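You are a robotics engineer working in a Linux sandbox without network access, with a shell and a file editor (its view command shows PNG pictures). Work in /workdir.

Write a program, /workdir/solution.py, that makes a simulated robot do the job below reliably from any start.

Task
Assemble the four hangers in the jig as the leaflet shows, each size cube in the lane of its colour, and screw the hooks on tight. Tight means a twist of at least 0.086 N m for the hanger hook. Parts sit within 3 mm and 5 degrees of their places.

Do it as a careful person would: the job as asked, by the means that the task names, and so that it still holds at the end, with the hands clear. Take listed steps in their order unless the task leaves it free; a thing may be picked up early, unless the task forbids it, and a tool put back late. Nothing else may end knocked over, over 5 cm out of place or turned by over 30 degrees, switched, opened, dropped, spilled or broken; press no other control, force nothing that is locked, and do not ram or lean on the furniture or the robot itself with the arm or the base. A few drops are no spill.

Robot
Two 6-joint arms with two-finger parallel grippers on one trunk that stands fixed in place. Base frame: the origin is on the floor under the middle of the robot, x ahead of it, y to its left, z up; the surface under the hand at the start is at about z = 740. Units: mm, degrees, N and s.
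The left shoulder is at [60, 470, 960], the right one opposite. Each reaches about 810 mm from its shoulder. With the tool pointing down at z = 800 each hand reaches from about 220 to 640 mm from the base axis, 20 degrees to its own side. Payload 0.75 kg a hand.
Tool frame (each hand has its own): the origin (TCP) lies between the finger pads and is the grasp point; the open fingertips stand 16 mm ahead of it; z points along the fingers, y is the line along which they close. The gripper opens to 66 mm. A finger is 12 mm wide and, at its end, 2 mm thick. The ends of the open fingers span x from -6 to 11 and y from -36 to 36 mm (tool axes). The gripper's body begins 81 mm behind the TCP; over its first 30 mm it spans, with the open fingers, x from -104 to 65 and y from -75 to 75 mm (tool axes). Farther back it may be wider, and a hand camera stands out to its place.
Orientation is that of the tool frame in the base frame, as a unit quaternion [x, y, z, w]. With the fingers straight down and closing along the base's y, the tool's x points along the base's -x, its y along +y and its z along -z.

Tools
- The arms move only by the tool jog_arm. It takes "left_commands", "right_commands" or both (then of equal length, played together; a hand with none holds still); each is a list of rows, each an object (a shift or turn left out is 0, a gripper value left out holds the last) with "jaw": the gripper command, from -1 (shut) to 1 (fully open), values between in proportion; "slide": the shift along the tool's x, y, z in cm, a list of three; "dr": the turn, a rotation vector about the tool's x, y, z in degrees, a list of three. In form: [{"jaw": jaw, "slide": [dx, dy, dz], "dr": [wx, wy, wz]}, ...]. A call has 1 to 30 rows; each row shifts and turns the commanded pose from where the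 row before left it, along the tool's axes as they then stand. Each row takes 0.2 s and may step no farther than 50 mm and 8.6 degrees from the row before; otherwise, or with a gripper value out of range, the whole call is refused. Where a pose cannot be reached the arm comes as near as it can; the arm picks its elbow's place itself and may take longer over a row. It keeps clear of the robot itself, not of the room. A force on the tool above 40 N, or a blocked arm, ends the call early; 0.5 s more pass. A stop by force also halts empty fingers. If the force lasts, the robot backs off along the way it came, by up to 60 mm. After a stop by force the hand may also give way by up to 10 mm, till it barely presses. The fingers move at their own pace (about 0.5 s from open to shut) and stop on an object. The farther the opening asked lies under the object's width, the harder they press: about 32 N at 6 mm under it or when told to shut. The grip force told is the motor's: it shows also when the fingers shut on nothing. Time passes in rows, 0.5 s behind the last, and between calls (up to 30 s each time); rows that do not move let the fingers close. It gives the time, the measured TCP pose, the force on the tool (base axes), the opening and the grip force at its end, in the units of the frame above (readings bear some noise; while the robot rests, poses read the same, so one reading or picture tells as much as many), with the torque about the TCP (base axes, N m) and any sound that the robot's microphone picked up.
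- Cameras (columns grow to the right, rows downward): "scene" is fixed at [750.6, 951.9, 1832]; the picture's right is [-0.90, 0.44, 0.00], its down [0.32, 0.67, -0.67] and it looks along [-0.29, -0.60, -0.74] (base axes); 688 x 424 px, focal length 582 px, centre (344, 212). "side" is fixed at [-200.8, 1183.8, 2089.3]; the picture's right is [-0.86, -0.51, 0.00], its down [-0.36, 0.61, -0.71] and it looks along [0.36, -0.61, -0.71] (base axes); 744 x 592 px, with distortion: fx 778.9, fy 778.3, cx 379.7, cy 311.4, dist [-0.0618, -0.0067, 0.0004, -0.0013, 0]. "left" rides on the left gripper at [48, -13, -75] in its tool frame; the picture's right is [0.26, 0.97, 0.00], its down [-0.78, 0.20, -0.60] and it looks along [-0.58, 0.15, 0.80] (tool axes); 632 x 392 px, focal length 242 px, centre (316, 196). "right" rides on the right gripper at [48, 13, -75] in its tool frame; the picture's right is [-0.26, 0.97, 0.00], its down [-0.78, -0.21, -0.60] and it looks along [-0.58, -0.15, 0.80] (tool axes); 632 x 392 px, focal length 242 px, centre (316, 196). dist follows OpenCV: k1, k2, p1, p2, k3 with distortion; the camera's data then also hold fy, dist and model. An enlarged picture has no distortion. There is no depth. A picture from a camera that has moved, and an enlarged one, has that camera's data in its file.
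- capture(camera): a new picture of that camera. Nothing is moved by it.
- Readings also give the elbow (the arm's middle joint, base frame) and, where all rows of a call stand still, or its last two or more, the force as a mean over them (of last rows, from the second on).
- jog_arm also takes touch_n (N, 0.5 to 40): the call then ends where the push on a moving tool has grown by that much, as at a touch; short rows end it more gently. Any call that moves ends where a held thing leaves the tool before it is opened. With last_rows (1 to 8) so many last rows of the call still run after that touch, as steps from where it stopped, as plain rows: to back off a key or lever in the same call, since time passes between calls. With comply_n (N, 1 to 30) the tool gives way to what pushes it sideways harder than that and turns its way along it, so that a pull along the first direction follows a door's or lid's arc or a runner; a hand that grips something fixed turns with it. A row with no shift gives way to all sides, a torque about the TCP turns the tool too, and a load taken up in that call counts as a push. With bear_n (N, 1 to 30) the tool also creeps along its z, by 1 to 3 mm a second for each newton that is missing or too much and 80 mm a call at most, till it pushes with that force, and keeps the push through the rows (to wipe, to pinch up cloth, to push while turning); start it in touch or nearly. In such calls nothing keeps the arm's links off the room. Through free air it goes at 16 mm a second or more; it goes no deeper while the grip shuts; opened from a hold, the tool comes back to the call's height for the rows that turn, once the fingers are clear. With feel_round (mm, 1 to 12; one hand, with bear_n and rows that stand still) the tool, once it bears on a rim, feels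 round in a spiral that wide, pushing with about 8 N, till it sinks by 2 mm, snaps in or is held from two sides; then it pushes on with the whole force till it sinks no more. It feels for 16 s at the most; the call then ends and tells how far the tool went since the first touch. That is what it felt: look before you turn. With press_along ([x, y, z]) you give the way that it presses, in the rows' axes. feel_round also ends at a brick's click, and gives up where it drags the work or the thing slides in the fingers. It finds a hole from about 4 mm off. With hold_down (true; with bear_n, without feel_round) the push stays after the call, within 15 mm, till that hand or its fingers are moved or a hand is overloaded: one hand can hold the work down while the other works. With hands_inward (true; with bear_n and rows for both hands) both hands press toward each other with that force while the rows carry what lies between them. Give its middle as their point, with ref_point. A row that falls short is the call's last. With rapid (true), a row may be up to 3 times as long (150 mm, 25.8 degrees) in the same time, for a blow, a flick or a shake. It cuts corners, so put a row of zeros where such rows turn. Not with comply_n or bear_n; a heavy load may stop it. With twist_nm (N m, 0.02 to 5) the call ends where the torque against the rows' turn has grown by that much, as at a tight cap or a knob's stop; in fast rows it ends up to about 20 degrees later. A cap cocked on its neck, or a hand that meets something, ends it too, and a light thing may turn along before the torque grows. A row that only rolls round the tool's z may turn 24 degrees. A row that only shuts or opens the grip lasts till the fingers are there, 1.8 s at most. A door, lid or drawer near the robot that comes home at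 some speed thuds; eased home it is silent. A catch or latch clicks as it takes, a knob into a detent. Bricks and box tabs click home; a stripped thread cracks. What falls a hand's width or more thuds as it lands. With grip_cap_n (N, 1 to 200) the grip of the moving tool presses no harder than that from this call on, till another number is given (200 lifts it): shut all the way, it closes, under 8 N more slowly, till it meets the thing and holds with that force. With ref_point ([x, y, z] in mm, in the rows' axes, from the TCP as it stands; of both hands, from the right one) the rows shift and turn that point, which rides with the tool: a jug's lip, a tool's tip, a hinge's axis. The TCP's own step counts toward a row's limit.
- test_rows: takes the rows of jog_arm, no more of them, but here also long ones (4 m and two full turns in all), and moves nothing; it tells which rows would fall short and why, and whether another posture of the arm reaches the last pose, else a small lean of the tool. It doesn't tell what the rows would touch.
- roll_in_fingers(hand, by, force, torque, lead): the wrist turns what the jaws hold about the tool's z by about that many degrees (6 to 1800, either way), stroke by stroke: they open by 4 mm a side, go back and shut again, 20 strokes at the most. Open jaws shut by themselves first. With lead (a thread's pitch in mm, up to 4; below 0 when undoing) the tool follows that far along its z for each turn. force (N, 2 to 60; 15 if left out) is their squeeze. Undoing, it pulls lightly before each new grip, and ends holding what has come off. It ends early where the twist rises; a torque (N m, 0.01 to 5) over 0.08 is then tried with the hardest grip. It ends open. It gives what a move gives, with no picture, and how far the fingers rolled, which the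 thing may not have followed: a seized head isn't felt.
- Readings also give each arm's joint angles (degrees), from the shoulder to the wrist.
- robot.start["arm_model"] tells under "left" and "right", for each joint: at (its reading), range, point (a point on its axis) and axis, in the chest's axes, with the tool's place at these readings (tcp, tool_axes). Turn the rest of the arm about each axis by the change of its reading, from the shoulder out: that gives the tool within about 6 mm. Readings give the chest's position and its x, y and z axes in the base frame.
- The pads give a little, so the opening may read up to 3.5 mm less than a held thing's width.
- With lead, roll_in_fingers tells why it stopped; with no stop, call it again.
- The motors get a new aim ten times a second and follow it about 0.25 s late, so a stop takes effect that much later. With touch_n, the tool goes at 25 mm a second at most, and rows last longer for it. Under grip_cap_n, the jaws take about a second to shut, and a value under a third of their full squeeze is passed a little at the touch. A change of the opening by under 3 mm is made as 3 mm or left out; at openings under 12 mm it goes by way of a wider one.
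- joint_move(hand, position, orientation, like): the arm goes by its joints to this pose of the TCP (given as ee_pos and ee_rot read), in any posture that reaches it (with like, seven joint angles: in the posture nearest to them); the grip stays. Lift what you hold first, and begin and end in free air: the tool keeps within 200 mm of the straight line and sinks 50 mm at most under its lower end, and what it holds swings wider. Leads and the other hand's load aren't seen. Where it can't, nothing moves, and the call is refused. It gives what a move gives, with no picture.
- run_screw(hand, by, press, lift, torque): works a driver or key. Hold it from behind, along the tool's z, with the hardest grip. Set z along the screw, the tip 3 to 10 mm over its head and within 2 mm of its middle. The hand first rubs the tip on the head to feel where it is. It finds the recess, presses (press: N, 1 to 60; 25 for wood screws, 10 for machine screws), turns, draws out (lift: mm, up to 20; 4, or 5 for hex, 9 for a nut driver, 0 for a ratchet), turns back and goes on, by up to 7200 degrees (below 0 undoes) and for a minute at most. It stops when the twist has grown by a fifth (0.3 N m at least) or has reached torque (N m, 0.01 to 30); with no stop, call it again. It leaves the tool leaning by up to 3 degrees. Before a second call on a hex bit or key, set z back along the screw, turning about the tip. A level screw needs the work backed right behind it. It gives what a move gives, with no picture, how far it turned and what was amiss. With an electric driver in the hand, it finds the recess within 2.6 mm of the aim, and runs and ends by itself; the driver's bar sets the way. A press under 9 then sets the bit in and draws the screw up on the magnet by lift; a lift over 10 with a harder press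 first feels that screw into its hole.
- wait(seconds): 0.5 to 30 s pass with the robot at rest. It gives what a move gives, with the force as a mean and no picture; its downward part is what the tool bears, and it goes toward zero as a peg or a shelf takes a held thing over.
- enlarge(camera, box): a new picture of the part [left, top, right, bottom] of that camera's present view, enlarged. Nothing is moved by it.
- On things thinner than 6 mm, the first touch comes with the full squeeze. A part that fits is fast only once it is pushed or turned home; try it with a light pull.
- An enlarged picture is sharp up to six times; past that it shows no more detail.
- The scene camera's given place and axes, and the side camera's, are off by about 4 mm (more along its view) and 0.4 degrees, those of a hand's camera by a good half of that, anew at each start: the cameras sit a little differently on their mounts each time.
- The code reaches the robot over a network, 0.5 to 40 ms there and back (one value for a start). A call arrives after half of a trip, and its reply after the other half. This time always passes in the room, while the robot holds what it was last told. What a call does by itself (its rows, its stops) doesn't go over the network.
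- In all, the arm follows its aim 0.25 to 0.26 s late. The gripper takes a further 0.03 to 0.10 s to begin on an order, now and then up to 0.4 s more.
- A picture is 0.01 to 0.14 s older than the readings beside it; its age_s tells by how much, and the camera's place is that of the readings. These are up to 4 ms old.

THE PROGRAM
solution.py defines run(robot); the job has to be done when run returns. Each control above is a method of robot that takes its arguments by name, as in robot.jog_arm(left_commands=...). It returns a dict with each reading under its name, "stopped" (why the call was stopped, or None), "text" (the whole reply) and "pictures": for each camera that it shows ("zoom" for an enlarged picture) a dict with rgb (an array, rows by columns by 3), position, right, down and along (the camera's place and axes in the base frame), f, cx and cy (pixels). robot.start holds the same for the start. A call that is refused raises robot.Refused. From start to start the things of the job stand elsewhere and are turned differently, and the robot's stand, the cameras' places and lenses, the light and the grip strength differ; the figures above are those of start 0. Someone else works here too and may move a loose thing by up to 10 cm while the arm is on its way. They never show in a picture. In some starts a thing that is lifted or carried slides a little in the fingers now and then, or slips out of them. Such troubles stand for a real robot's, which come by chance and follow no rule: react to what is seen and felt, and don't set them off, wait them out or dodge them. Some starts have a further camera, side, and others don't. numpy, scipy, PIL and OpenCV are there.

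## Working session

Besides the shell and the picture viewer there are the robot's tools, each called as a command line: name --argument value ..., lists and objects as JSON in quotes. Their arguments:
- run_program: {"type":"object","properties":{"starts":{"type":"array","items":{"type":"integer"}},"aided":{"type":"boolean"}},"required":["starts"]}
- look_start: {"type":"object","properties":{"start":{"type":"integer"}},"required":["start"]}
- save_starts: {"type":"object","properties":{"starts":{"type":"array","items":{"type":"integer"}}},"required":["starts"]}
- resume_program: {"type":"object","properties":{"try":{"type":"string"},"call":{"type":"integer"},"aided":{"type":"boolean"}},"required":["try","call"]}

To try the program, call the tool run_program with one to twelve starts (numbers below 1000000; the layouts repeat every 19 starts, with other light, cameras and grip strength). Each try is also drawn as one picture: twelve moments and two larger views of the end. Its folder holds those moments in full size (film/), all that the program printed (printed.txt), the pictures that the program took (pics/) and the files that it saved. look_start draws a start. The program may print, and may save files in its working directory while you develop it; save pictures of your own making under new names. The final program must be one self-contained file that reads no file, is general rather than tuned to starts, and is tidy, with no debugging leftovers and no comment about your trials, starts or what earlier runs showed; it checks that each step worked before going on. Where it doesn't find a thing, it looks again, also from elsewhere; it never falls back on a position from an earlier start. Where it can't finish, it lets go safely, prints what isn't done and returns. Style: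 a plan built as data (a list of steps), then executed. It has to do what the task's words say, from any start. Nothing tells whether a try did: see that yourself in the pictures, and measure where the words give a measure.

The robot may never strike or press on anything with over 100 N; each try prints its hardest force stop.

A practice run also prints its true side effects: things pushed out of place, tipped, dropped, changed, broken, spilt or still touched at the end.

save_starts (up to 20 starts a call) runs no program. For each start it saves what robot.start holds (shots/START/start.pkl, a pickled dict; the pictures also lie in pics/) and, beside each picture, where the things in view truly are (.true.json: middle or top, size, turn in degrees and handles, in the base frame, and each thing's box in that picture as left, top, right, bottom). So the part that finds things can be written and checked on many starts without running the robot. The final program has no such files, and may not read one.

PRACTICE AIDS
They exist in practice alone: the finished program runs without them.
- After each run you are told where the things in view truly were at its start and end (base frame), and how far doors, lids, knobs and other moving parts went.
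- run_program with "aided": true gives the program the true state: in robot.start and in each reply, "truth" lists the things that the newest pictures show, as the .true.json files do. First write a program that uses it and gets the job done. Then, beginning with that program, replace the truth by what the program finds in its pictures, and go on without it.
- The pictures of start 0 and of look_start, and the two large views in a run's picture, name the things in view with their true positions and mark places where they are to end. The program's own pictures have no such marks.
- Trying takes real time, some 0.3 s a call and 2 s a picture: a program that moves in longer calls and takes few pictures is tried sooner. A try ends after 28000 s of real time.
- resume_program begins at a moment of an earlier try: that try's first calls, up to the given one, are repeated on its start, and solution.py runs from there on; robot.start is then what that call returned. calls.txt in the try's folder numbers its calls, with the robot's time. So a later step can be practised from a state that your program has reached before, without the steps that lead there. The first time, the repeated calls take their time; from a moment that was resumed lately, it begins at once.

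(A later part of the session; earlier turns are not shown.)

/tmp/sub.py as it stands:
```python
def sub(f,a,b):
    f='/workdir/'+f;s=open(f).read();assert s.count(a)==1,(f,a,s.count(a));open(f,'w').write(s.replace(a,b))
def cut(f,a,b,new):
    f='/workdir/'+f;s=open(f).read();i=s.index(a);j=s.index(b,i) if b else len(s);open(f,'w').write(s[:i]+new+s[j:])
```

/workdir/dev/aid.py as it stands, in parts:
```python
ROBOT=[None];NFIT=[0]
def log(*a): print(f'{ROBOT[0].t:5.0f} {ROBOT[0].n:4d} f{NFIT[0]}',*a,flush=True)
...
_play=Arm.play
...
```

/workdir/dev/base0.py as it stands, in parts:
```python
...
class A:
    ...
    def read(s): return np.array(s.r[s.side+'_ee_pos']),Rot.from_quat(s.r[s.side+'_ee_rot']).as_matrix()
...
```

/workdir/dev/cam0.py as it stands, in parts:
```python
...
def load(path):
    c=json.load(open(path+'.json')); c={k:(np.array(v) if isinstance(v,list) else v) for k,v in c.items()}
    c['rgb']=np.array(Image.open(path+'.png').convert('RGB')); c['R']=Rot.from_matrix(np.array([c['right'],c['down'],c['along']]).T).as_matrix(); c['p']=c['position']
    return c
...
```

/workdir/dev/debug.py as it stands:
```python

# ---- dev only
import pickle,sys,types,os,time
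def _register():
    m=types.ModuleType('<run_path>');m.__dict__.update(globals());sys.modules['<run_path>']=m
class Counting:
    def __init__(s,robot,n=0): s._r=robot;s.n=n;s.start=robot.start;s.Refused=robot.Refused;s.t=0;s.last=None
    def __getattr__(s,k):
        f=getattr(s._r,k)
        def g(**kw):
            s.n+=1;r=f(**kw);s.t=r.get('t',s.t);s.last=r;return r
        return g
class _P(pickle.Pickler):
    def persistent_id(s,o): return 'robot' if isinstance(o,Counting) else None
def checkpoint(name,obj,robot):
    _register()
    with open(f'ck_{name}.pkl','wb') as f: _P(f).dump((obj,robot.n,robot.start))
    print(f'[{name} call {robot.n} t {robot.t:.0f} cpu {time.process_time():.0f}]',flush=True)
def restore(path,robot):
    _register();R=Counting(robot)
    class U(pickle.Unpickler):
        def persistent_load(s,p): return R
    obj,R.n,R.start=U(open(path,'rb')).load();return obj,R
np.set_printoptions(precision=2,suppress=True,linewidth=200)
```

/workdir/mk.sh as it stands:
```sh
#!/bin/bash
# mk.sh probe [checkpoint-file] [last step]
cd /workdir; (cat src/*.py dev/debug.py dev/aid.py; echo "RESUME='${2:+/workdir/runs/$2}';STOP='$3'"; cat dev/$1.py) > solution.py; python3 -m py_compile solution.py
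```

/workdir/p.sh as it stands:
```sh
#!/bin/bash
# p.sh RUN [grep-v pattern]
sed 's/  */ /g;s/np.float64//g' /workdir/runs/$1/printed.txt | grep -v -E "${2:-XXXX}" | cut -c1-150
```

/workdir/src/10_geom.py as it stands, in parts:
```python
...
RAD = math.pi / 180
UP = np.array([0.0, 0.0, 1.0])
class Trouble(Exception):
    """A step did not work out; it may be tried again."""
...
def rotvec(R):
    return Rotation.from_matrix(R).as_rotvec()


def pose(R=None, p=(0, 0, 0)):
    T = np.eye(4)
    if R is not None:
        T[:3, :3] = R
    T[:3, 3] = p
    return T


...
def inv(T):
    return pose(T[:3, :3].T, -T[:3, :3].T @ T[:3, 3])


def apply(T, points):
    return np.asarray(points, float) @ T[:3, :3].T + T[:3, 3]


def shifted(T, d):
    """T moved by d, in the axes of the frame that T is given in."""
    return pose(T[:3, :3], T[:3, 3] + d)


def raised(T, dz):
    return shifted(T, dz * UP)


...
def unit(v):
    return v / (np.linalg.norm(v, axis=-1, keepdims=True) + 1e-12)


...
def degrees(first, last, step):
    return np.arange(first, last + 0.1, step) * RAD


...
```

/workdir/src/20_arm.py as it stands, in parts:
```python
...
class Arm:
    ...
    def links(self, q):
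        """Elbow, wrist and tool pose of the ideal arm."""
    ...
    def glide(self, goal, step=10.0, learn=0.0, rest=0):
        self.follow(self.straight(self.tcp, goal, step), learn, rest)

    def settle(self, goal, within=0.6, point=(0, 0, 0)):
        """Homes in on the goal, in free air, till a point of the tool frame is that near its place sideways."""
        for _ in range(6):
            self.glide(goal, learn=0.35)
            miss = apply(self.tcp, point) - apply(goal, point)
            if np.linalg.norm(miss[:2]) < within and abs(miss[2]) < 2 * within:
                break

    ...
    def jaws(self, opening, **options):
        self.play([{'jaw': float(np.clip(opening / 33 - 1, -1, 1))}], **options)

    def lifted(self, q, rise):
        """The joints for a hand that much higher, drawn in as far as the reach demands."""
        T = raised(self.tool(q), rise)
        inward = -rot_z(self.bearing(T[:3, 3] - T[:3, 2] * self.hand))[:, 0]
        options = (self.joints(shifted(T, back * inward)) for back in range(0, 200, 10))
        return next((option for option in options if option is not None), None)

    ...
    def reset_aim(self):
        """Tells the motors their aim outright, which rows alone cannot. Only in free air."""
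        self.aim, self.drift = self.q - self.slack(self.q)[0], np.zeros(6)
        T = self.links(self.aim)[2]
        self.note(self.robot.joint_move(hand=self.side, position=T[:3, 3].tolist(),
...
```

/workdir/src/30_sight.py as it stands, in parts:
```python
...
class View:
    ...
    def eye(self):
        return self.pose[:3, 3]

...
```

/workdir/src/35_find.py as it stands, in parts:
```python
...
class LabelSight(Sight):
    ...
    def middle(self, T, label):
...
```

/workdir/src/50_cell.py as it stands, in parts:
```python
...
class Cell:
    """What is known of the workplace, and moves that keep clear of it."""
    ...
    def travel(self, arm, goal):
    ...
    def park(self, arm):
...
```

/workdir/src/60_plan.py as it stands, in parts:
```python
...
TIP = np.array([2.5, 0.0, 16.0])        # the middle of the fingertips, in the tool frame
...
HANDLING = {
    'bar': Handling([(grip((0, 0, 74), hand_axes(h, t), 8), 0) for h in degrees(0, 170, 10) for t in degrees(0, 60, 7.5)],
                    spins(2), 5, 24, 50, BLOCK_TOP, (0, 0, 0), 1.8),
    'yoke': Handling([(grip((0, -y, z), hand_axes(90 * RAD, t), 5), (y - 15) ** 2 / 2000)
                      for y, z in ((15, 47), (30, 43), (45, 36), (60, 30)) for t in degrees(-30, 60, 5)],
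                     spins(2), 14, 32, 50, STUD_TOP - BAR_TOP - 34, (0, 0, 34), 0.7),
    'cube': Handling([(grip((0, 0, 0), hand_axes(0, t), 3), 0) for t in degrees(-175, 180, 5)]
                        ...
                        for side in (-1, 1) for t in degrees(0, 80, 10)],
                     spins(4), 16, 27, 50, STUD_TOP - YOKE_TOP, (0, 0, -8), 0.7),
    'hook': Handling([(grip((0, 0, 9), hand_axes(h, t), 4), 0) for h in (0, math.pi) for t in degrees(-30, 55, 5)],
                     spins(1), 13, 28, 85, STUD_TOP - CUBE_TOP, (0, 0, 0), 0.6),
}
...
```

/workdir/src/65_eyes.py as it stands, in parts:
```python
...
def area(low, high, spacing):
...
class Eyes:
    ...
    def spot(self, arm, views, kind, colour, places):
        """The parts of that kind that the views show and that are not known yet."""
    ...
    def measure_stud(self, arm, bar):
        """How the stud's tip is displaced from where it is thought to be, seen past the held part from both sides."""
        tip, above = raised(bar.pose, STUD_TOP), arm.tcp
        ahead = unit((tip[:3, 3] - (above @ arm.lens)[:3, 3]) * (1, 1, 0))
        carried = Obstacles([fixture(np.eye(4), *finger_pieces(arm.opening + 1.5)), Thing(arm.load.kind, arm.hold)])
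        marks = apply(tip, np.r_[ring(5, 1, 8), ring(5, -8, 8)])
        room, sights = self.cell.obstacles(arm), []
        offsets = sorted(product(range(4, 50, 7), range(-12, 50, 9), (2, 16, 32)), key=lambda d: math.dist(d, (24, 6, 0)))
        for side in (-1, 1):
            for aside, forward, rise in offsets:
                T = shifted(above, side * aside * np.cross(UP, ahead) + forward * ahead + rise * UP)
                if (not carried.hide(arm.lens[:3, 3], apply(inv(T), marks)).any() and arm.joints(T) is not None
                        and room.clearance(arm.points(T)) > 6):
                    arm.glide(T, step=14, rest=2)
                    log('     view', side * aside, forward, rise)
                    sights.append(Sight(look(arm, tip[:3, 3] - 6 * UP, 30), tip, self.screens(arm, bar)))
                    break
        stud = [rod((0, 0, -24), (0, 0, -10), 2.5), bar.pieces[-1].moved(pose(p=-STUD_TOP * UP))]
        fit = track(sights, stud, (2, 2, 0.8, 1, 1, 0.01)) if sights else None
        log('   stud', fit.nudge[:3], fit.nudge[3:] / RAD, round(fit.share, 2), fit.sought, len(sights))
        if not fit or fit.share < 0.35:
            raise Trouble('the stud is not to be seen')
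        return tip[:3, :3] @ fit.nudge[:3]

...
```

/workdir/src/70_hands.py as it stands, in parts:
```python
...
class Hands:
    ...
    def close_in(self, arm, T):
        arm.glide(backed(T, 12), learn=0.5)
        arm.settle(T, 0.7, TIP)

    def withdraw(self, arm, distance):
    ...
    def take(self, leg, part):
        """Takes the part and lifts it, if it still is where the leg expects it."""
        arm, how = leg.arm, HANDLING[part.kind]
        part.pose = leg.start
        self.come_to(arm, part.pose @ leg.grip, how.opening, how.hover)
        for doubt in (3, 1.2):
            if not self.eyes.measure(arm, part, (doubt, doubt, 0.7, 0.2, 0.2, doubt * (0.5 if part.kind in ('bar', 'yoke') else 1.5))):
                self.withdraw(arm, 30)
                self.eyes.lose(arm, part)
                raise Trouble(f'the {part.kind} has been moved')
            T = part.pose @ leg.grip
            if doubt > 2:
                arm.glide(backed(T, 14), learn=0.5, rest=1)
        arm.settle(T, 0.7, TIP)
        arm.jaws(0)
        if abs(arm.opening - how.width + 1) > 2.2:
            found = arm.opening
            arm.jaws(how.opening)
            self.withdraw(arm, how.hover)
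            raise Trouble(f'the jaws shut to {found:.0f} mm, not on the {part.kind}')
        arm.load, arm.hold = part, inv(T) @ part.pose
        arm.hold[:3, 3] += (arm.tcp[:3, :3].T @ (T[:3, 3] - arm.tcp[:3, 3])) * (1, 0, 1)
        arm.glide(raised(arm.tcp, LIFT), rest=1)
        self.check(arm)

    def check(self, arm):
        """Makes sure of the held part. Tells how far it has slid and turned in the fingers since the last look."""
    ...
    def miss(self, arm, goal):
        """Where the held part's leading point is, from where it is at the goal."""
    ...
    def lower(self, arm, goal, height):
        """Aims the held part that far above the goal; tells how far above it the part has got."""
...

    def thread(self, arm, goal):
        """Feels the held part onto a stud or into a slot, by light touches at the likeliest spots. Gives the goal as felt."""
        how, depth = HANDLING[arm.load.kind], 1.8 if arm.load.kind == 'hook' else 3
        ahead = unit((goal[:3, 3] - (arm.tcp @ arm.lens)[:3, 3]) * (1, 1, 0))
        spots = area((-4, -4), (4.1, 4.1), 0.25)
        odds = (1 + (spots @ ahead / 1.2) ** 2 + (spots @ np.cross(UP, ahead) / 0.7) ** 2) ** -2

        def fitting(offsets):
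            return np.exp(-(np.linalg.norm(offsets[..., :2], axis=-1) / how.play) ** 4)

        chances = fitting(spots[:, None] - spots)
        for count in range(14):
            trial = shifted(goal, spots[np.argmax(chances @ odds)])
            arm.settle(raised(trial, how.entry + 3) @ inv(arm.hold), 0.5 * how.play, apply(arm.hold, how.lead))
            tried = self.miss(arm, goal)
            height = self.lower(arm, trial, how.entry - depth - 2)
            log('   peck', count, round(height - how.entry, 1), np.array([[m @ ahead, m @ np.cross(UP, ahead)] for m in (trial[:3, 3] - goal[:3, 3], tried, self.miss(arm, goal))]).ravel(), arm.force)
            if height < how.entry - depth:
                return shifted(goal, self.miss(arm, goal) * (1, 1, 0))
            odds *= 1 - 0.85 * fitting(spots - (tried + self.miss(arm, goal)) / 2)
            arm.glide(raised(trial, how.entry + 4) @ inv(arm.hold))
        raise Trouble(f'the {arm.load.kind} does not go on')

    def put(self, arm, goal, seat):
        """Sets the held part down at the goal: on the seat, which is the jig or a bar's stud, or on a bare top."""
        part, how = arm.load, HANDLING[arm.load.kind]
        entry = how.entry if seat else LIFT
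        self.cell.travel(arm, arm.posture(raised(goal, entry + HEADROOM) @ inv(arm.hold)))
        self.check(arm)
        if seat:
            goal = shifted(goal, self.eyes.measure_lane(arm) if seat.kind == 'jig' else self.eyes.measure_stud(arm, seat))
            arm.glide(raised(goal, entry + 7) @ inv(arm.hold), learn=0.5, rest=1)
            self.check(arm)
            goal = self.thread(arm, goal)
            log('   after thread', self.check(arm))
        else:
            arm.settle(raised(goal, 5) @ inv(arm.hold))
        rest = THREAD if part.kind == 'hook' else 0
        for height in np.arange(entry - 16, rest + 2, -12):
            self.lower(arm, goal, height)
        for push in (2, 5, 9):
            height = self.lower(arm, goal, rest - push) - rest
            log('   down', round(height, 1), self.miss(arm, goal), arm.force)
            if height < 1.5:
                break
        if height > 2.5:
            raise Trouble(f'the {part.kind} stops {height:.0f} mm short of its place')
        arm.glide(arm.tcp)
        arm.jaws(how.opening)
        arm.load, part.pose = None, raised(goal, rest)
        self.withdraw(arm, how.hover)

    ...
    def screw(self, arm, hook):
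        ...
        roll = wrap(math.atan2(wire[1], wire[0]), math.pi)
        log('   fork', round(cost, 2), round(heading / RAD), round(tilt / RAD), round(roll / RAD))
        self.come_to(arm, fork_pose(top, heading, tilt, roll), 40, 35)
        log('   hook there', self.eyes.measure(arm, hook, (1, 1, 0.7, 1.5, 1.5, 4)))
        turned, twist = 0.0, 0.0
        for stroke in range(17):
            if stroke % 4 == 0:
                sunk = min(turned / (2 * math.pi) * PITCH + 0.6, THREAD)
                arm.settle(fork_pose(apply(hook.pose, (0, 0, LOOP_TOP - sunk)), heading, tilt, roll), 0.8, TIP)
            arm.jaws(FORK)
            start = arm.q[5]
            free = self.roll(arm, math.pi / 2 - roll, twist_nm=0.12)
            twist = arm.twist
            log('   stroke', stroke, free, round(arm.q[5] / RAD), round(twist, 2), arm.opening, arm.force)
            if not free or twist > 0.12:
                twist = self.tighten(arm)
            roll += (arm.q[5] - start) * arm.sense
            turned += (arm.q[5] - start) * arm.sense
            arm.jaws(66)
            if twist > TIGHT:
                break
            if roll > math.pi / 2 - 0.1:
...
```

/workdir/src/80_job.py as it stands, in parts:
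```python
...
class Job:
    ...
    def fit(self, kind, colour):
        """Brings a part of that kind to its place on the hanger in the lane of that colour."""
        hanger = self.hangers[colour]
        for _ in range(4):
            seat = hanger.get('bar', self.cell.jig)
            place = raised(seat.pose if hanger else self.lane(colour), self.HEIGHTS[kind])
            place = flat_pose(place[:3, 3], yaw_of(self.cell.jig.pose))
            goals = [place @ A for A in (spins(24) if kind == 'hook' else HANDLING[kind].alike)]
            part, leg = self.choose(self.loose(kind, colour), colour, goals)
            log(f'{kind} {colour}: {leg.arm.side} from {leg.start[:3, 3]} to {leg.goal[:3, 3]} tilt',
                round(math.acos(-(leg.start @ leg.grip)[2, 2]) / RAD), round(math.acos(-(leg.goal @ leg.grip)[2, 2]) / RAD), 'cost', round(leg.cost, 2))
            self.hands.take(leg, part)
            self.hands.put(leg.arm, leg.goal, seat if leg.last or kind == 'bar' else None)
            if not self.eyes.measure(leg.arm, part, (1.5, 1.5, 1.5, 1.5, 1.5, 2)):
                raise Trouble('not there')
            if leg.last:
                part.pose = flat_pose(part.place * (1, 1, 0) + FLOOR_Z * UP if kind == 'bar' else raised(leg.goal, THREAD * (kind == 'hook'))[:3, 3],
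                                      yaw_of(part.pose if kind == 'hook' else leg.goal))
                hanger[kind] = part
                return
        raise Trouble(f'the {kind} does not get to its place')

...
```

```bash
cd /workdir; ./p.sh 027_start7 | head -150
```

```text
 0 515 f0 hook blue: right from [ 308.75 -276.59 752.01] to [527.83 -73.9 852.2 ] tilt 20 20 cost 1.58
 676 520 f1 measure hook [ 0.43 -0.07 -0.94] [-0.11 0.06 -1.65] 0.67 498
 679 523 f2 measure hook [-0.1 0.05 -0.2 ] [ 0.03 0.3 -0.86] 0.78 603
 683 528 f4 hold hook [ 0.05 0.83 -0.08] [0.13 0.28 0.99] 0.78 0.78 617 11.9 
 692 532 f6 hold hook [0.07 0.03 0.33] [-0. 0.12 0.84] 0.78 0.77 610 11.9 
 694 533 f6 view -11 15 2
 695 535 f6 view 18 15 2
 695 536 f7 stud [-0.35 1.72 -0.71] [0.11 0.32 0. ] 0.76 73 2
 697 539 f9 hold hook [-0. 0.02 0.13] [-0.02 0. -0.13] 0.77 0.78 613 11.9 
 702 544 f9 peck 0 -4.2 [ 0. 0. -0.07 -0.01 0.57 -0.56] [1.1 0.2 0. ]
 702 546 f11 hold hook [-0.04 0.03 0.17] [-0.06 0.27 -0.12] 0.76 0.76 611 11.9 
 702 546 f11 after thread ((0.1823262258855369), (0.005214530644907747))
 703 547 f11 down -0.9 [ 0.15 -0.05 3.61] [ 1. -0.3 5.6]
 708 552 f12 measure hook [ 0.26 -0.41 -0.01] [ 0.39 -0. -0.24] 0.68 492
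[hook_blue call 552 t 708 cpu 6]
 708 552 f12 fork 0.04 25 20 -51
 720 557 f13 measure hook [-1.62 -1.78 -1.21] [-0.54 -0.31 0.64] 0.71 458
 720 557 f13 hook there True
 727 562 f13 stroke 0 True 110 0.03 4.3 [-4.4 -2.9 -1.6]
 734 566 f13 stroke 1 True 110 -0.01 5.1 [ 1.9 -0.3 0.4]
 742 570 f13 stroke 2 True 111 0.0 5.4 [0.2 0.4 0.2]
 749 574 f13 stroke 3 True 111 0.01 4.6 [-0.8 0. -0.4]
 757 579 f13 stroke 4 True 109 0.06 5.1 [ 2.2 1.4 -0.5]
 764 583 f13 stroke 5 True 110 0.01 5.4 [ 1.6 1.4 -0.2]
 772 587 f13 stroke 6 True 111 0.04 5.4 [-0.4 -0.9 -0.8]
 780 591 f13 stroke 7 True 112 -0.02 5.1 [-0.7 -0.8 -1.7]
 788 596 f13 stroke 8 True 110 0.01 5.4 [-3.7 -1.1 -0.1]
 795 600 f13 stroke 9 True 110 0.01 4.9 [-0.1 0.2 0.7]
 802 604 f13 stroke 10 True 111 -0.0 5.4 [0.2 0.4 0.5]
 810 608 f13 stroke 11 True 110 0.01 5.1 [ 0.7 -0.2 -0.8]
 820 616 f13 stroke 12 False 4 -0.01 5.1 [2.9 1.7 1. ]
 821 617 f13 tighten 11 0.0 4.9
 822 618 f13 tighten 18 0.01 5.4
 823 619 f13 tighten 24 0.09 6.2
 825 620 f13 tighten 30 0.3 5.4
 828 622 f13 turns 6.1715279791577355 twist 0.29655044997249574
[screw_blue call 622 t 828 cpu 7]
 828 622 f13 hook green: right from [ 308.49 -412.01 752.01] to [458.06 -73.24 852.2 ] tilt 5 5 cost 1.51
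 834 626 f14 measure hook [-0.75 -0.58 -1.38] [-0.03 0.28 0.47] 0.72 486
 838 629 f15 measure hook [-0.29 0.09 0.44] [-0.27 0.18 1.49] 0.73 549
 841 634 f17 hold hook [-0.05 0.96 0.12] [-0.53 -0.77 -0.37] 0.75 0.75 540 11.9 
 853 638 f19 hold hook [ 0.01 -0.06 -0.5 ] [-0.47 0.12 -0.01] 0.77 0.76 538 11.9 
 855 639 f19 view -25 15 2
 857 641 f19 view 25 6 2
 857 642 f20 stud [ 0.51 2.2 -1.12] [ 0.13 -0.06 -0. ] 0.66 90 2
 859 645 f22 hold hook [-0.23 0.1 0.51] [-0.43 0.12 -0.19] 0.77 0.77 537 11.9 
 865 652 f22 peck 0 -3.3 [ 0. 0. -0.25 -0.65 -0.26 0.08] [0.2 0.4 4.9]
 865 654 f24 hold hook [-0.09 0.04 0.29] [-0.69 -0.45 -0.17] 0.77 0.77 539 11.9 
 865 654 f24 after thread ((0.2912028422138293), (0.009511622572481351))
 867 655 f24 down 0.5 [0.05 0.02 4.96] [ 1.9 2.6 -0.7]
 872 660 f25 measure hook [-0.22 -0.07 0.8 ] [0.05 0.23 0.37] 0.7 464
[hook_green call 660 t 872 cpu 12]
 872 660 f25 fork 0.23 30 30 33
 883 665 f26 measure hook [-0.49 -0.63 0.24] [-0.24 0.03 -0.03] 0.79 394
 883 665 f26 hook there True
 890 671 f26 stroke 0 True 117 0.03 4.9 [-1.2 -0.6 -1.4]
 897 675 f26 stroke 1 True 117 0.02 5.4 [-0.5 -1.4 -0.4]
 904 679 f26 stroke 2 True 119 0.05 5.4 [-0.7 -0.3 -0.3]
 912 683 f26 stroke 3 True 119 0.01 5.4 [-1.1 -1.7 0.1]
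 921 690 f26 stroke 4 True 117 0.01 5.1 [ 0.8 1.1 -0.6]
 928 694 f26 stroke 5 True 116 0.08 5.4 [ 1.4 0. -0.1]
 936 698 f26 stroke 6 True 117 0.0 4.9 [ 0.8 0.4 -2.1]
 943 702 f26 stroke 7 True 118 0.02 5.1 [1. 1.9 0. ]
 953 708 f26 stroke 8 True 117 -0.01 5.4 [ 0.5 -0.3 0.8]
 960 712 f26 stroke 9 True 117 -0.03 4.6 [-0.6 -1.1 -1.1]
 968 716 f26 stroke 10 True 118 0.06 4.6 [ 0.3 0.1 -0.7]
 976 720 f26 stroke 11 True 118 0.03 4.3 [-1. -0.1 -1.1]
 984 725 f26 stroke 12 False 110 0.05 5.7 [-1. 0.3 0.9]
 985 726 f26 tighten 116 0.13 7.0
 986 727 f26 tighten 122 0.25 8.1
 987 728 f26 tighten 128 0.36 8.6
 990 730 f26 turns 6.187322253073747 twist 0.363216765722677
[screw_green call 730 t 990 cpu 12]
 990 730 f26 hook yellow: right from [ 308.79 -343.94 752.01] to [387.12 -73.29 852.2 ] tilt 5 5 cost 1.51
 997 734 f27 measure hook [-0.23 -0.62 -1.28] [-0.06 0.21 -2.84] 0.7 479
 1000 737 f28 measure hook [-0.1 0.21 0.37] [-0.16 0.16 1.44] 0.74 551
 1007 746 f30 hold hook [0.11 0.96 0.46] [-0.64 -0.47 -0.42] 0.77 0.77 533 11.9 
 1012 749 f32 hold hook [-0.15 0.09 0.23] [-0.61 0.09 0.08] 0.79 0.78 534 11.9 
 1014 750 f32 view -25 15 2
 1016 752 f32 view 25 6 2
 1016 753 f33 stud [ 0.94 -1.51 -1.86] [-1.05 0.39 -0. ] 0.73 85 2
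 1018 756 f35 hold hook [-0.11 0.02 0.26] [-0.6 0.03 -0.14] 0.78 0.78 533 11.9 
 1024 763 f35 peck 0 1.1 [ 0. 0. -1.61 0.83 1.28 0.78] [-0.1 -0.9 11.2]
 1031 771 f35 peck 1 -2.2 [ 0. 0. 0.64 0.1 1.03 -0.28] [ 1.8 -0.7 12. ]
 1031 773 f37 hold hook [ 0.03 -0.02 -0. ] [-0.71 0.14 -0.09] 0.78 0.78 532 11.9 
 1031 773 f37 after thread ((0.04047414633943809), (0.003401912710684821))
 1032 774 f37 down 1.3 [0.35 0.07 5.76] [ 1.7 0.4 10.3]
 1037 779 f38 measure hook [-0.74 -0.03 -0.92] [ 0.32 -0.02 -0.48] 0.71 481
[hook_yellow call 779 t 1037 cpu 16]
 1037 779 f38 fork 0.0 35 0 6
 1040 783 f39 measure hook [-0.84 1.37 -0.48] [-0.47 0.52 0.95] 0.71 458
 1040 783 f39 hook there True
 1045 787 f39 stroke 0 True 106 0.0 4.9 [ 1.7 1.2 -1.2]
 1052 791 f39 stroke 1 True 107 0.03 4.9 [1.9 0. 0.2]
 1060 795 f39 stroke 2 True 107 0.02 5.4 [ 1.3 -0.9 -0.2]
 1067 799 f39 stroke 3 True 108 0.01 4.6 [2.4 1.2 0.6]
 1076 806 f39 stroke 4 True 106 -0.03 4.6 [ 1.6 1.6 -0.5]
 1084 810 f39 stroke 5 True 107 0.02 4.6 [ 0.8 1.5 -1.4]
 1091 814 f39 stroke 6 True 107 0.01 5.4 [ 2.4 1.4 -0.3]
 1098 818 f39 stroke 7 True 108 0.04 4.3 [-0.4 -0.9 -1.8]
 1106 823 f39 stroke 8 True 106 0.0 5.1 [-0.2 -0.6 0.2]
 1113 827 f39 stroke 9 True 106 -0.02 5.1 [-1.4 -3.1 -0.9]
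 1121 831 f39 stroke 10 True 107 -0.01 5.1 [-1.1 -2.5 -0.7]
 1128 835 f39 stroke 11 True 108 0.01 5.4 [-1.5 -0.7 0.3]
 1138 842 f39 stroke 12 False 63 0.05 5.1 [ 0. -0.2 -0.8]
 1139 843 f39 tighten 69 0.1 6.2
 1141 844 f39 tighten 76 0.19 7.3
 1142 845 f39 tighten 82 0.29 7.3
 1145 847 f39 turns 6.166347154427337 twist 0.29015405635718666
[screw_yellow call 847 t 1145 cpu 17]
 1145 847 f39 hook red: right from [ 308.4 -479.62 752.01] to [316.9 -72.23 852.2 ] tilt 5 5 cost 1.51
 1152 851 f40 measure hook [-1.51 -0.53 -1.38] [ 0.14 0.24 -0.28] 0.7 492
 1155 854 f41 measure hook [ 0.09 -0.15 0.75] [-0.16 0. -0.17] 0.74 550
 1162 863 f43 hold hook [-0.71 0.97 0.29] [-0.48 -0.19 0.98] 0.76 0.77 540 11.9 
 1169 866 f45 hold hook [-0.03 0.04 0.1 ] [-0.42 -0.08 -0.27] 0.78 0.77 531 11.9 
 1171 867 f45 view -25 15 2
 1173 869 f45 view 25 6 2
 1173 870 f46 stud [ 0.35 -1.68 -1.38] [-0.35 0.13 0. ] 0.83 89 2
 1175 873 f48 hold hook [ 0.1 -0.04 -0.14] [-0.43 -0.01 0.16] 0.78 0.78 530 11.9 
 1181 880 f48 peck 0 0.4 [ 0. 0. -1.04 1.04 0.01 1.39] [-0.5 -0.7 9.1]
 1187 887 f48 peck 1 -2.7 [0. 0. 0. 0.22 0.26 0.06] [ 0.6 -0.8 6.8]
 1187 889 f50 hold hook [-0.07 -0. 0.14] [-0.6 0.15 0.28] 0.78 0.78 531 11.9 
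 1187 889 f50 after thread ((0.16853985575196553), (0.006213004751904274))
 1188 890 f50 down 1.0 [0.36 0.07 5.52] [0.7 0.3 7.9]
 1193 895 f51 measure hook [-0.19 0.13 1.72] [-0.07 0.04 -0.55] 0.72 475
[hook_red call 895 t 1193 cpu 20]
 1193 895 f51 fork 0.11 42 25 46
 1197 899 f52 measure hook [-0.03 1.31 0.63] [-0.33 0.21 0.89] 0.72 478
 1197 899 f52 hook there True
 1203 904 f52 stroke 0 True 117 0.03 4.3 [-0.1 -0.4 -2. ]
 1210 908 f52 stroke 1 True 116 0.06 5.1 [ 0.6 -0.6 -1. ]
 1218 912 f52 stroke 2 True 116 0.02 5.1 [ 0.6 -0.2 0. ]
 1225 916 f52 stroke 3 True 116 0.05 5.4 [ 0.6 -1.1 -0.2]
 1233 921 f52 stroke 4 True 116 0.01 4.6 [0.9 0.2 1. ]
 1240 925 f52 stroke 5 True 116 0.02 4.3 [-0.6 -1.2 0.7]
 1247 929 f52 stroke 6 True 118 0.01 5.1 [-0.2 -1.7 -1. ]
 1255 933 f52 stroke 7 True 118 0.04 5.1 [-0.3 -1.1 0.9]
 1265 940 f52 stroke 8 True 116 -0.02 5.1 [ 1.4 2.2 -1.8]
 1272 944 f52 stroke 9 True 117 0.03 5.4 [ 0. 0.1 -0.2]
 1279 948 f52 stroke 10 True 118 -0.01 4.9 [ 1.3 0.9 -1.6]
 1286 952 f52 stroke 11 True 118 0.05 5.4 [1. 0.5 0.2]
 1296 958 f52 stroke 12 False 113 0.23 3.8 [ 0.2 0. -1.5]
 1297 959 f52 tighten 119 0.26 5.4
 1298 960 f52 tighten 127 0.12 6.8
 1300 961 f52 tighten 133 0.25 7.8
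 1301 962 f52 tighten 140 0.3 8.4
 1304 964 f52 turns 6.1864844332150755 twist 0.2977036875193746
[screw_red call 964 t 1304 cpu 21]
```

```bash
cd /workdir; ls runs/027_start7/film; python3 -c "
import cv2,glob
i=cv2.imread('runs/027_start7/film.png');print(i.shape);cv2.imwrite('/tmp/s.png',i[600:])"; mkdir -p old/v1; cp -r src dev old/v1/; awk '$1>=753 && $1<=776' runs/027_start7/moves.txt | sed 's/  */ /g'; awk '$1>=873 && $1<=890' runs/027_start7/moves.txt | sed 's/  */ /g'
```

```text
00_446s.png
01_496s.png
02_551s.png
03_611s.png
04_679s.png
05_754s.png
06_795s.png
07_883s.png
08_981s.png
09_1087s.png
10_1206s.png
11_1309s.png
(1000, 1280, 3)
 754 r glide n 6 dt 1.9 q [49.6 40.5 61.9 4. 83.3 20.4] miss [ 0.04 0.09 0.07 0.15 -0.03 0.13] mm [-0.9 0.3 -1.2] F [ 2.7 3.7 -1.3]
 757 r glide n 1 dt 1.3 q [49.6 40.8 62.4 3.8 82.8 20.4] miss [ 0.06 0.15 0.16 -0.06 0.09 0.31] mm [-1.1 -0.8 -2.2] F [ 0. -1.2 1.1]
 758 r glide n 1 dt 0.7 q [49.3 40.5 62.3 4.1 82.7 20. ] miss [-0.3 -0.17 0.1 0.24 -0.01 -0.08] mm [ 1.3 -1.3 1.1] F [ 0.7 1.3 -1.4]
 759 r glide n 1 dt 0.8 q [49.7 40.4 62.2 3.9 82.5 20. ] miss [ 0.1 -0.2 -0.02 0.03 -0.16 -0.1 ] mm [-0.1 1.3 1.9] F [ 0.1 -1.2 0.2]
 760 r glide n 1 dt 0.7 q [49.6 40.6 62.5 3.8 82.4 20. ] miss [ 0.02 -0.05 0.3 -0.04 -0.32 -0.09] mm [-0.2 -0.1 -1.1] F [-0.2 0.4 0. ]
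 761 r glide n 1 dt 1.1 q [49.5 41.1 61.9 3.8 82.9 20. ] miss [-0.05 0.42 -0.33 -0.03 0.17 -0.07] mm [ 0.7 -0.1 -2.1] F [-0.6 0.4 0.8]
 762 r glide n 1 dt 0.7 q [49.8 40.5 62.5 3.8 82.6 20.1] miss [ 0.19 -0.18 0.26 -0.02 -0.08 0.04] mm [-1.8 0.5 0.3] F [ 3. 4.2 -0.2]
 763 r glide n 2 dt 1.0 q [49.6 40.7 62.5 3.8 81.9 20.1] miss [ 0.01 -0.37 -0.32 -0.06 0.21 0.04] mm [1. 0.9 4.9] F [-0.1 -0.9 11.2]
 764 r glide n 1 dt 0.7 q [49.6 40.7 61.3 3.8 83.1 20.1] miss [-0.02 0.06 -0.8 -0. 0.23 0.01] mm [1.9 2. 3.4] F [-0.4 -1. -1. ]
 765 r glide n 1 dt 0.9 q [49.8 40.6 62. 3.7 82.9 20.3] miss [ 0.19 -0.02 -0.23 -0.14 0.15 0.16] mm [-0.6 1.3 1.3] F [1.7 2.6 0.2]
 766 r glide n 1 dt 0.7 q [49.7 40.6 62.3 3.7 82.9 20.3] miss [ 0.12 -0.01 0.09 -0.11 0.17 0.19] mm [-1.2 -0.3 -0.3] F [-1.4 -3.7 -0.7]
 767 r glide n 1 dt 0.8 q [49.6 40.7 61.6 3.8 83. 20.2] miss [ 0.04 0. -0.58 -0.06 0.31 0.1 ] mm [0.9 1.3 2.9] F [-1.7 -1.8 0.6]
 768 r glide n 1 dt 0.8 q [49.6 40.6 62.7 3.8 82.2 20.1] miss [ 0.04 -0.02 0.52 -0.08 -0.54 -0.03] mm [-0.4 -0.4 -2.5] F [0.6 2.4 0.5]
 769 r glide n 1 dt 0.8 q [49.5 40.6 62.4 3.8 82.4 20.1] miss [-0.06 -0.01 0.2 -0.06 -0.31 -0.02] mm [ 0.7 -0.4 -1. ] F [-1.7 -1.4 -0.7]
 770 r glide n 1 dt 0.7 q [49.6 40.7 61.8 3.8 83.1 20.1] miss [-0.01 0. -0.41 -0.06 0.39 0.02] mm [0.6 0.2 2.1] F [-1.7 -1.9 -0.4]
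 771 r glide n 3 dt 1.2 q [49.4 41.1 62.4 4.1 82.1 19.9] miss [-0.2 0.08 -0.45 0.25 0.4 -0.14] mm [ 1.1 -0.1 1.6] F [ 1.8 -0.7 12. ]
 774 r glide n 1 dt 1.3 q [49.4 40.9 62.9 4. 81.5 19.9] miss [-0.08 -0.29 -0.13 0.12 0.24 0.08] mm [ 0.3 -0. 3.3] F [ 1.7 0.4 10.3]
 775 r glide n 1 dt 0.7 q [49.4 40.8 62.9 4. 81.6 19.9] miss [ 0.01 -0.03 -0. 0. 0.08 0. ] mm [-0.2 -0.1 0.3] F [-1.3 -1.9 -2.5]
 776 r put n 1 dt 1.0 q [49.4 40.8 62.8 4. 81.6 19.9] miss [ 0. -0.03 -0.02 0. 0.08 0. ] mm [-0.1 -0.1 0.4] F [ 0. -0.7 -0.5]
 874 r glide n 1 dt 1.5 q [55.2 30.4 81. 6.4 72.1 55.7] miss [ 0.12 0.22 0.16 0. -0.27 0.01] mm [-0.9 0.3 -2.6] F [ 0.1 -0.6 1.1]
 875 r glide n 1 dt 0.7 q [55.1 30.1 81. 6.4 72.2 55.5] miss [ 0.02 -0.09 0.16 0. -0.12 -0.19] mm [-0.3 -0.1 -0. ] F [ 0.1 0.7 -1.8]
 876 r glide n 1 dt 0.8 q [55. 30.3 80.9 6.4 72.4 55.6] miss [-0.04 0.15 0.02 0.03 0.04 -0.11] mm [-0. -0.5 -1.3] F [-1. -4.1 -0.5]
 877 r glide n 1 dt 0.7 q [55. 30.3 80.8 6.4 72.4 55.6] miss [-0.06 0.08 -0.04 0.02 0.08 -0.17] mm [ 0.3 -0.4 -0.4] F [ 0.4 1.4 -2.2]
 878 r glide n 1 dt 0.8 q [55. 30.1 80.8 6.4 72.4 55.5] miss [-0.05 -0.06 -0.03 -0.01 0.04 -0.2 ] mm [ 0.4 -0.2 0.6] F [ 1.7 1.6 -0.6]
 879 r glide n 1 dt 0.7 q [55.2 30.3 80.9 6.4 72. 55.7] miss [ 0.15 0.14 0.05 0.02 -0.32 -0.02] mm [-0.7 1.3 -1.4] F [0.9 0.3 1.3]
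 880 r glide n 2 dt 1.0 q [55.1 30.5 80.9 6.4 71.8 55.9] miss [ 0.06 -0.22 -0.49 -0.04 0.49 0.23] mm [0.4 1.3 4.2] F [-0.5 -0.7 9.1]
 881 r glide n 1 dt 0.8 q [55.1 30.4 80.5 6.4 72.7 56. ] miss [ 0.05 0.26 -0.32 0.02 0.19 0.26] mm [-0. 0.8 -0.6] F [ 1.6 1. -1.2]
 882 r glide n 1 dt 0.8 q [55.1 30.1 80.8 6.4 72.4 55.9] miss [ 0.04 -0.05 -0.06 0.03 0.07 0.16] mm [-0.3 0.3 0.7] F [ 1.8 3.5 -0.7]
 883 r glide n 1 dt 0.7 q [55.1 30.4 81.1 6.4 72.3 55.8] miss [ 0.06 0.22 0.22 0. -0.03 0.1 ] mm [-1.2 -0.9 -2.8] F [-1.1 -0.9 2.9]
 884 r glide n 1 dt 0.9 q [55. 30.4 80.3 6.4 72.8 55.8] miss [-0.04 0.17 -0.52 0.02 0.47 0.08] mm [0.7 0.6 1.1] F [ 1.4 1.7 -1.3]
 885 r glide n 1 dt 0.8 q [55. 30. 81. 6.4 72.3 55.7] miss [-0.11 -0.19 0.14 0.04 -0.07 0.02] mm [ 0.5 -0.6 0.9] F [ 2.8 3. -0.5]
 886 r glide n 1 dt 0.7 q [55.1 30.3 80.7 6.4 72.5 55.8] miss [ 0.01 0.12 -0.17 -0. 0.15 0.09] mm [ 0.1 0.2 -0.2] F [-1.2 -3.8 0. ]
 887 r glide n 2 dt 1.0 q [55.1 30.7 81.2 6.3 71.6 55.8] miss [ 0.03 -0.01 -0.22 -0.15 0.29 0.18] mm [0.2 0. 1.1] F [ 0.6 -0.8 6.8]
 890 r glide n 1 dt 1.2 q [55. 30.6 81.3 6.4 71.3 55.9] miss [-0.02 -0.12 -0.42 -0.04 0.63 0.07] mm [0.4 0.1 3. ] F [0.7 0.3 7.9]
```

View /tmp/s.png

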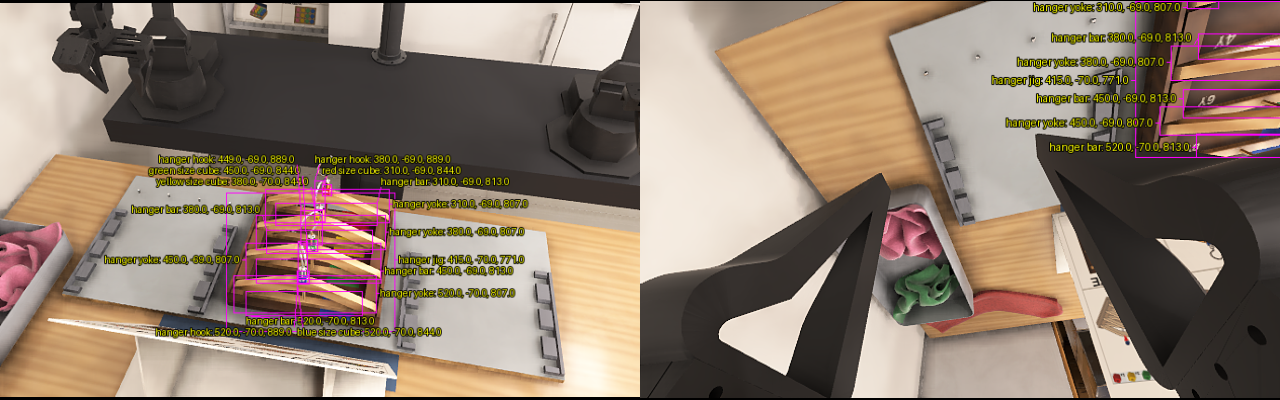

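```bash
cd /workdir; cat > dev/probe9.py <<'E'
def run(robot):
    robot=ROBOT[0]=Counting(robot);C=Cell(robot);A=C.right
    for a in C.arms: C.park(a)
    A.reset_aim()
    q0=np.array([49.6,40.6,62.3,3.8,82.6,20.1])*RAD
    C.travel(A,A.lifted(q0,60));rec=[]
    def to(aim,rest=0):
        move=inv(A.links(A.aim)[2])@A.links(aim)[2];A.aim=aim
        _play(A,[{'slide':(move[:3,3]/10).tolist(),'dr':(rotvec(move[:3,:3])/RAD).tolist()}]+[{}]*rest);rec.append((aim.copy(),A.q.copy(),A.force))
    base=A.aim.copy()
    for j in (0,1,2,4):
        s=.2 if j in(1,2) else .1
        for k in [1,2,3,4,5,6,5,4,3,2,1,0,-1,-2,-3,-4,-5,-6,6,-6,0]:
            to(base+np.eye(6)[j]*k*s*RAD)
    pickle.dump((base,rec),open('rec.pkl','wb'))
E
./mk.sh probe9
```

```text
(no output)
```

run_program --starts '[7]' --aided true

```text
start 7: the program ran to its end; ended at 75 s after 88 calls; force stops 0; side effects: none; picture: runs/028_start7/film.png
truly, at the start (base frame, mm): hanger jig middle [415.0, -70.0, 771.0], turned -90.0 degrees; hanger bar middle [385.0, 233.0, 799.0], turned -90.0 degrees; hanger yoke middle [385.0, -373.0, 781.0], turned -90.0 degrees; red size cube middle [276.0, 255.0, 760.0], turned -94.0 degrees; hanger bar middle [440.0, 233.0, 799.0], turned -90.0 degrees; hanger yoke middle [440.0, -373.0, 781.0], turned -90.0 degrees; yellow size cube middle [370.0, 386.0, 748.0], turned 120.0 degrees; hanger bar middle [495.0, 233.0, 799.0], turned -90.0 degrees; hanger yoke middle [495.0, -373.0, 781.0], turned -90.0 degrees; green size cube middle [353.0, 234.0, 760.0], turned 39.0 degrees; hanger bar middle [550.0, 233.0, 799.0], turned -90.0 degrees; hanger yoke middle [550.0, -373.0, 781.0], turned -90.0 degrees; blue size cube middle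 [237.0, 162.0, 748.0], turned 9.0 degrees; hanger hook middle [305.0, -275.0, 789.0], turned 0.0 degrees; hanger hook middle [305.0, -343.0, 789.0], turned 0.0 degrees; hanger hook middle [305.0, -411.0, 789.0], turned 0.0 degrees
truly, at the end (base frame, mm): hanger jig middle [415.0, -70.0, 771.0], turned -90.0 degrees; hanger bar middle [385.0, 233.0, 799.0], turned -90.0 degrees; hanger yoke middle [385.0, -373.0, 781.0], turned -90.0 degrees; red size cube middle [276.0, 255.0, 760.0], turned -94.0 degrees; hanger bar middle [440.0, 233.0, 799.0], turned -90.0 degrees; hanger yoke middle [440.0, -373.0, 781.0], turned -90.0 degrees; yellow size cube middle [370.0, 386.0, 748.0], turned 120.0 degrees; hanger bar middle [495.0, 233.0, 799.0], turned -90.0 degrees; hanger yoke middle [495.0, -373.0, 781.0], turned -90.0 degrees; green size cube middle [353.0, 234.0, 760.0], turned 39.0 degrees; hanger bar middle [550.0, 233.0, 799.0], turned -90.0 degrees; hanger yoke middle [550.0, -373.0, 781.0], turned -90.0 degrees; blue size cube middle [237.0, 162.0, 748.0], turned 9.0 degrees; hanger hook middle [305.0, -275.0, 789.0], turned 0.0 degrees; hanger hook middle [305.0, -343.0, 789.0], turned 0.0 degrees; hanger hook middle [305.0, -411.0, 789.0], turned 0.0 degrees
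```

```bash
cd /workdir; python3 - <<'E'
import pickle,numpy as np
np.set_printoptions(precision=2,suppress=True,linewidth=200)
base,rec=pickle.load(open('runs/028_start7/rec.pkl','rb'))
print(np.degrees(base))
for i,(a,q,f) in enumerate(rec):
    d=np.degrees(a-base);j=(0,1,2,4)[i//21];print(j,'%5.2f'%d[j],np.degrees(q-base))
E
```

```text
[49.77 38.08 53.8   3.82 92.45 20.75]
0  0.10 [-0.2   0.32  1.   -0.1  -0.3  -0.24]
0  0.20 [-0.08  0.33  0.95 -0.08 -0.22 -0.24]
0  0.30 [ 0.06  0.33  0.97 -0.07 -0.28 -0.17]
0  0.40 [ 0.17  0.33  0.99 -0.01 -0.29  0.04]
0  0.50 [ 0.24  0.41  0.96 -0.06 -0.27  0.07]
0  0.60 [ 0.53  0.53  0.67 -0.22 -0.16  0.09]
0  0.50 [ 0.53  0.52  0.61 -0.24 -0.12  0.09]
0  0.40 [ 0.44  0.56  0.55  0.06 -0.07  0.06]
0  0.30 [ 0.34  0.55  0.55  0.06 -0.12 -0.04]
0  0.20 [ 0.33  0.55  0.54  0.06 -0.13 -0.04]
0  0.10 [ 0.22  0.55  0.57  0.05 -0.12 -0.15]
0  0.00 [ 0.2   0.57  0.54 -0.05 -0.08 -0.05]
0 -0.10 [ 0.14  0.58  0.56 -0.02 -0.08 -0.07]
0 -0.20 [ 0.11  0.58  0.57 -0.03 -0.08 -0.04]
0 -0.30 [ 0.04  0.57  0.57 -0.05 -0.07 -0.07]
0 -0.40 [-0.08  0.59  0.61 -0.03 -0.14 -0.06]
0 -0.50 [-0.19  0.59  0.58 -0.02 -0.12 -0.02]
0 -0.60 [-0.35  0.61  0.58 -0.15  0.16 -0.04]
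0  0.60 [ 0.5   0.57  0.59 -0.05  0.08 -0.03]
0 -0.60 [-0.54  0.6   0.79  0.   -0.25 -0.06]
0  0.00 [-0.14  0.59  0.91 -0.06 -0.34 -0.05]
1  0.20 [-0.12  0.84  0.23 -0.03  0.37 -0.03]
1  0.40 [-0.12  0.88  0.21 -0.03  0.34 -0.03]
1  0.60 [-0.11  0.94  0.23 -0.07  0.07 -0.03]
1  0.80 [-0.12  0.92  0.7  -0.05 -0.44 -0.04]
1  1.00 [-0.09  1.61  0.46 -0.03  0.16 -0.04]
1  1.20 [-0.07  1.61  0.46 -0.02  0.16  0.03]
1  1.00 [-0.06  1.62  0.45 -0.02  0.14  0.03]
1  0.80 [-0.07  1.62  0.42 -0.02  0.2   0.03]
1  0.60 [-0.06  1.62  0.41 -0.02  0.19  0.03]
1  0.40 [-0.08  1.64  0.22 -0.    0.39  0.03]
1  0.20 [-0.08  1.62  0.34 -0.01  0.04  0.08]
1  0.00 [-0.07  1.62  0.34 -0.    0.04  0.08]
1 -0.20 [-0.07  1.61  0.29  0.01  0.29  0.03]
1 -0.40 [-0.08  1.59  0.42  0.03 -0.04  0.07]
1 -0.60 [-0.05  1.48  0.38 -0.05  0.04  0.03]
1 -0.80 [-0.05  1.43  0.21 -0.02  0.33  0.04]
1 -1.00 [-0.05  0.92  0.25  0.02 -0.09  0.06]
1 -1.20 [-0.05  0.9   0.29  0.02 -0.12  0.05]
1  1.20 [-0.04  1.53  0.28 -0.05 -0.08  0.04]
1 -1.20 [-0.04  0.78  0.57 -0.01 -0.15  0.05]
1  0.00 [-0.04  0.42  0.92 -0.11 -0.41  0.05]
2  0.20 [-0.06  0.53  0.67 -0.09  0.01  0.05]
2  0.40 [-0.05  0.54  0.77 -0.09 -0.11  0.05]
2  0.60 [-0.05  0.55  0.78 -0.09 -0.12  0.05]
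2  0.80 [-0.04  0.53  1.34 -0.11 -0.26  0.04]
2  1.00 [-0.05  0.51  1.38 -0.09 -0.26  0.04]
2  1.20 [-0.04  0.49  1.69 -0.12 -0.25  0.09]
2  1.00 [-0.03  0.57  1.54 -0.12  0.12  0.04]
2  0.80 [-0.02  0.57  1.53 -0.12  0.11  0.05]
2  0.60 [-0.03  0.58  1.23 -0.13  0.15  0.05]
2  0.40 [-0.03  0.6   0.95 -0.12  0.18  0.05]
2  0.20 [-0.02  0.6   0.95 -0.14  0.16  0.07]
2  0.00 [-0.01  0.62  0.7  -0.13  0.18  0.07]
2 -0.20 [-0.02  0.62  0.41 -0.11  0.18  0.07]
2 -0.40 [-0.02  0.63  0.1  -0.08  0.16  0.07]
2 -0.60 [-0.05  0.67 -0.12 -0.06  0.07  0.07]
2 -0.80 [-0.04  0.68 -0.16 -0.05  0.04  0.07]
2 -1.00 [-0.04  0.69 -0.47 -0.05  0.03  0.07]
2 -1.20 [-0.03  0.7  -0.47 -0.05  0.02  0.07]
2  1.20 [-0.01  0.7   1.44 -0.13 -0.06  0.05]
2 -1.20 [-0.02  0.74 -0.56 -0.05  0.04  0.08]
2  0.00 [-0.02  0.74 -0.24 -0.08  0.18  0.08]
4  0.10 [-0.01  0.75 -0.22 -0.08  0.17  0.08]
4  0.20 [-0.02  0.75  0.12 -0.07  0.2   0.07]
4  0.30 [-0.01  0.75  0.14 -0.06  0.2   0.08]
4  0.40 [-0.01  0.76  0.21 -0.07  0.2   0.07]
4  0.50 [-0.01  0.77  0.19 -0.07  0.24  0.08]
4  0.60 [-0.    0.77  0.18 -0.07  0.23  0.08]
4  0.50 [ 0.    0.77  0.2  -0.07  0.24  0.08]
4  0.40 [ 0.    0.78  0.21 -0.07  0.24  0.08]
4  0.30 [-0.01  0.78  0.21 -0.05  0.28  0.08]
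4  0.20 [-0.01  0.8   0.19 -0.05  0.29  0.08]
4  0.10 [-0.01  0.8   0.19 -0.05  0.29  0.08]
4  0.00 [-0.04  0.8   0.34  0.   -0.05  0.06]
4 -0.10 [-0.03  0.81  0.35  0.01 -0.05  0.06]
4 -0.20 [-0.03  0.81  0.35  0.01 -0.05  0.06]
4 -0.30 [-0.03  0.82  0.33  0.01 -0.07  0.06]
4 -0.40 [-0.02  0.8   0.36 -0.01 -0.13  0.07]
4 -0.50 [-0.02  0.82  0.32 -0.02 -0.11  0.06]
4 -0.60 [-0.02  0.82  0.31 -0.01 -0.12  0.07]
4  0.60 [-0.01  0.83  0.44 -0.03  0.02  0.07]
4 -0.60 [ 0.01  0.83  0.47  0.02 -0.5   0.07]
4  0.00 [-0.    0.84  0.41 -0.02 -0.05  0.07]
```

```bash
cd /workdir; python3 - <<'E'
exec(open('/tmp/sub.py').read())
cut('src/70_hands.py','''    def thread(self''','''    def put(self''','''    def touch(self, arm, goal, spot, depth):
        """Brings the held part down at a spot, to that depth below its entry at most. Tells where it has got to."""
        how, trial = HANDLING[arm.load.kind], shifted(goal, spot)
        arm.settle(raised(trial, how.entry + 3.5) @ inv(arm.hold), how.play, apply(arm.hold, how.lead))
        self.lower(arm, trial, how.entry - depth)
        reached = self.miss(arm, goal) - how.entry * UP
        log('   peck', spot[:2], reached, arm.force)
        return reached

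    def thread(self, arm, goal):
        """Feels the held part onto a stud or into a slot, by light touches at the likeliest spots. Gives the goal as felt.

        A hook drops by little, so the height of the stud's tip is felt first, with a touch beside its middle."""
        how = HANDLING[arm.load.kind]
        ahead = unit((goal[:3, 3] - (arm.tcp @ arm.lens)[:3, 3]) * (1, 1, 0))
        spots = area((-4, -4), (4.1, 4.1), 0.25)
        prior = (1 + (spots @ ahead / 1.3) ** 2 + (spots @ np.cross(UP, ahead) / 0.9) ** 2) ** -2

        def fitting(offsets):
            return np.exp(-(np.linalg.norm(offsets[..., :2], axis=-1) / how.play) ** 4)

        touches, rim, chances = [], -1.2, fitting(spots[:, None] - spots)
        if arm.load.kind == 'hook':
            touches.append(self.touch(arm, goal, 2.8 * self.cell.jig.pose[:3, 1], 3))
            rim = touches[0][2]
        while len(touches) < 16:
            if touches:
                arm.glide(raised(arm.tcp, rim + 4.5 - touches[-1][2]))
            odds = prior * np.prod([0.1 + fitting(spots - old) if old[2] < rim - 1.9 else 1 - 0.8 * fitting(spots - old)
                                    for old in touches], axis=0)
            touches.append(self.touch(arm, goal, spots[np.argmax(chances @ odds)], 4.7 - rim))
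            if touches[-1][2] < rim - 1.9:
                return shifted(goal, touches[-1] * (1, 1, 0) + (arm.load.kind == 'hook') * rim * UP)
            rim = max(rim, touches[-1][2])
        raise Trouble(f'the {arm.load.kind} does not go on')

''')
sub('src/60_plan.py',"(0, 0, 34), 0.7)","(0, 0, 34), 0.9)")
sub('src/60_plan.py',"(0, 0, -8), 0.7)","(0, 0, -8), 0.9)")
sub('src/60_plan.py',"(0, 0, 0), 0.6)","(0, 0, 0), 0.8)")
sub('src/20_arm.py',"for _ in range(6):\n            self.glide(goal, learn=0.35)","for _ in range(4):\n            self.glide(goal, learn=0.3)")
sub('src/70_hands.py',"        arm.settle(T, 0.7, TIP)\n        arm.jaws(0)","        arm.settle(T, 1.0, TIP)\n        arm.jaws(0)")
sub('src/70_hands.py',"log('   after thread', self.check(arm))","self.check(arm)")
sub('src/70_hands.py',"roll), 0.8, TIP)","roll), 1.0, TIP)")
sub('src/70_hands.py',"            log('   stroke', stroke,","            if not free or stroke > 12:\n                log('   stroke', stroke,")
sub('src/65_eyes.py',"                    log('     view', side * aside, forward, rise)\n","")
E
./mk.sh full
```

```text
(no output)
```

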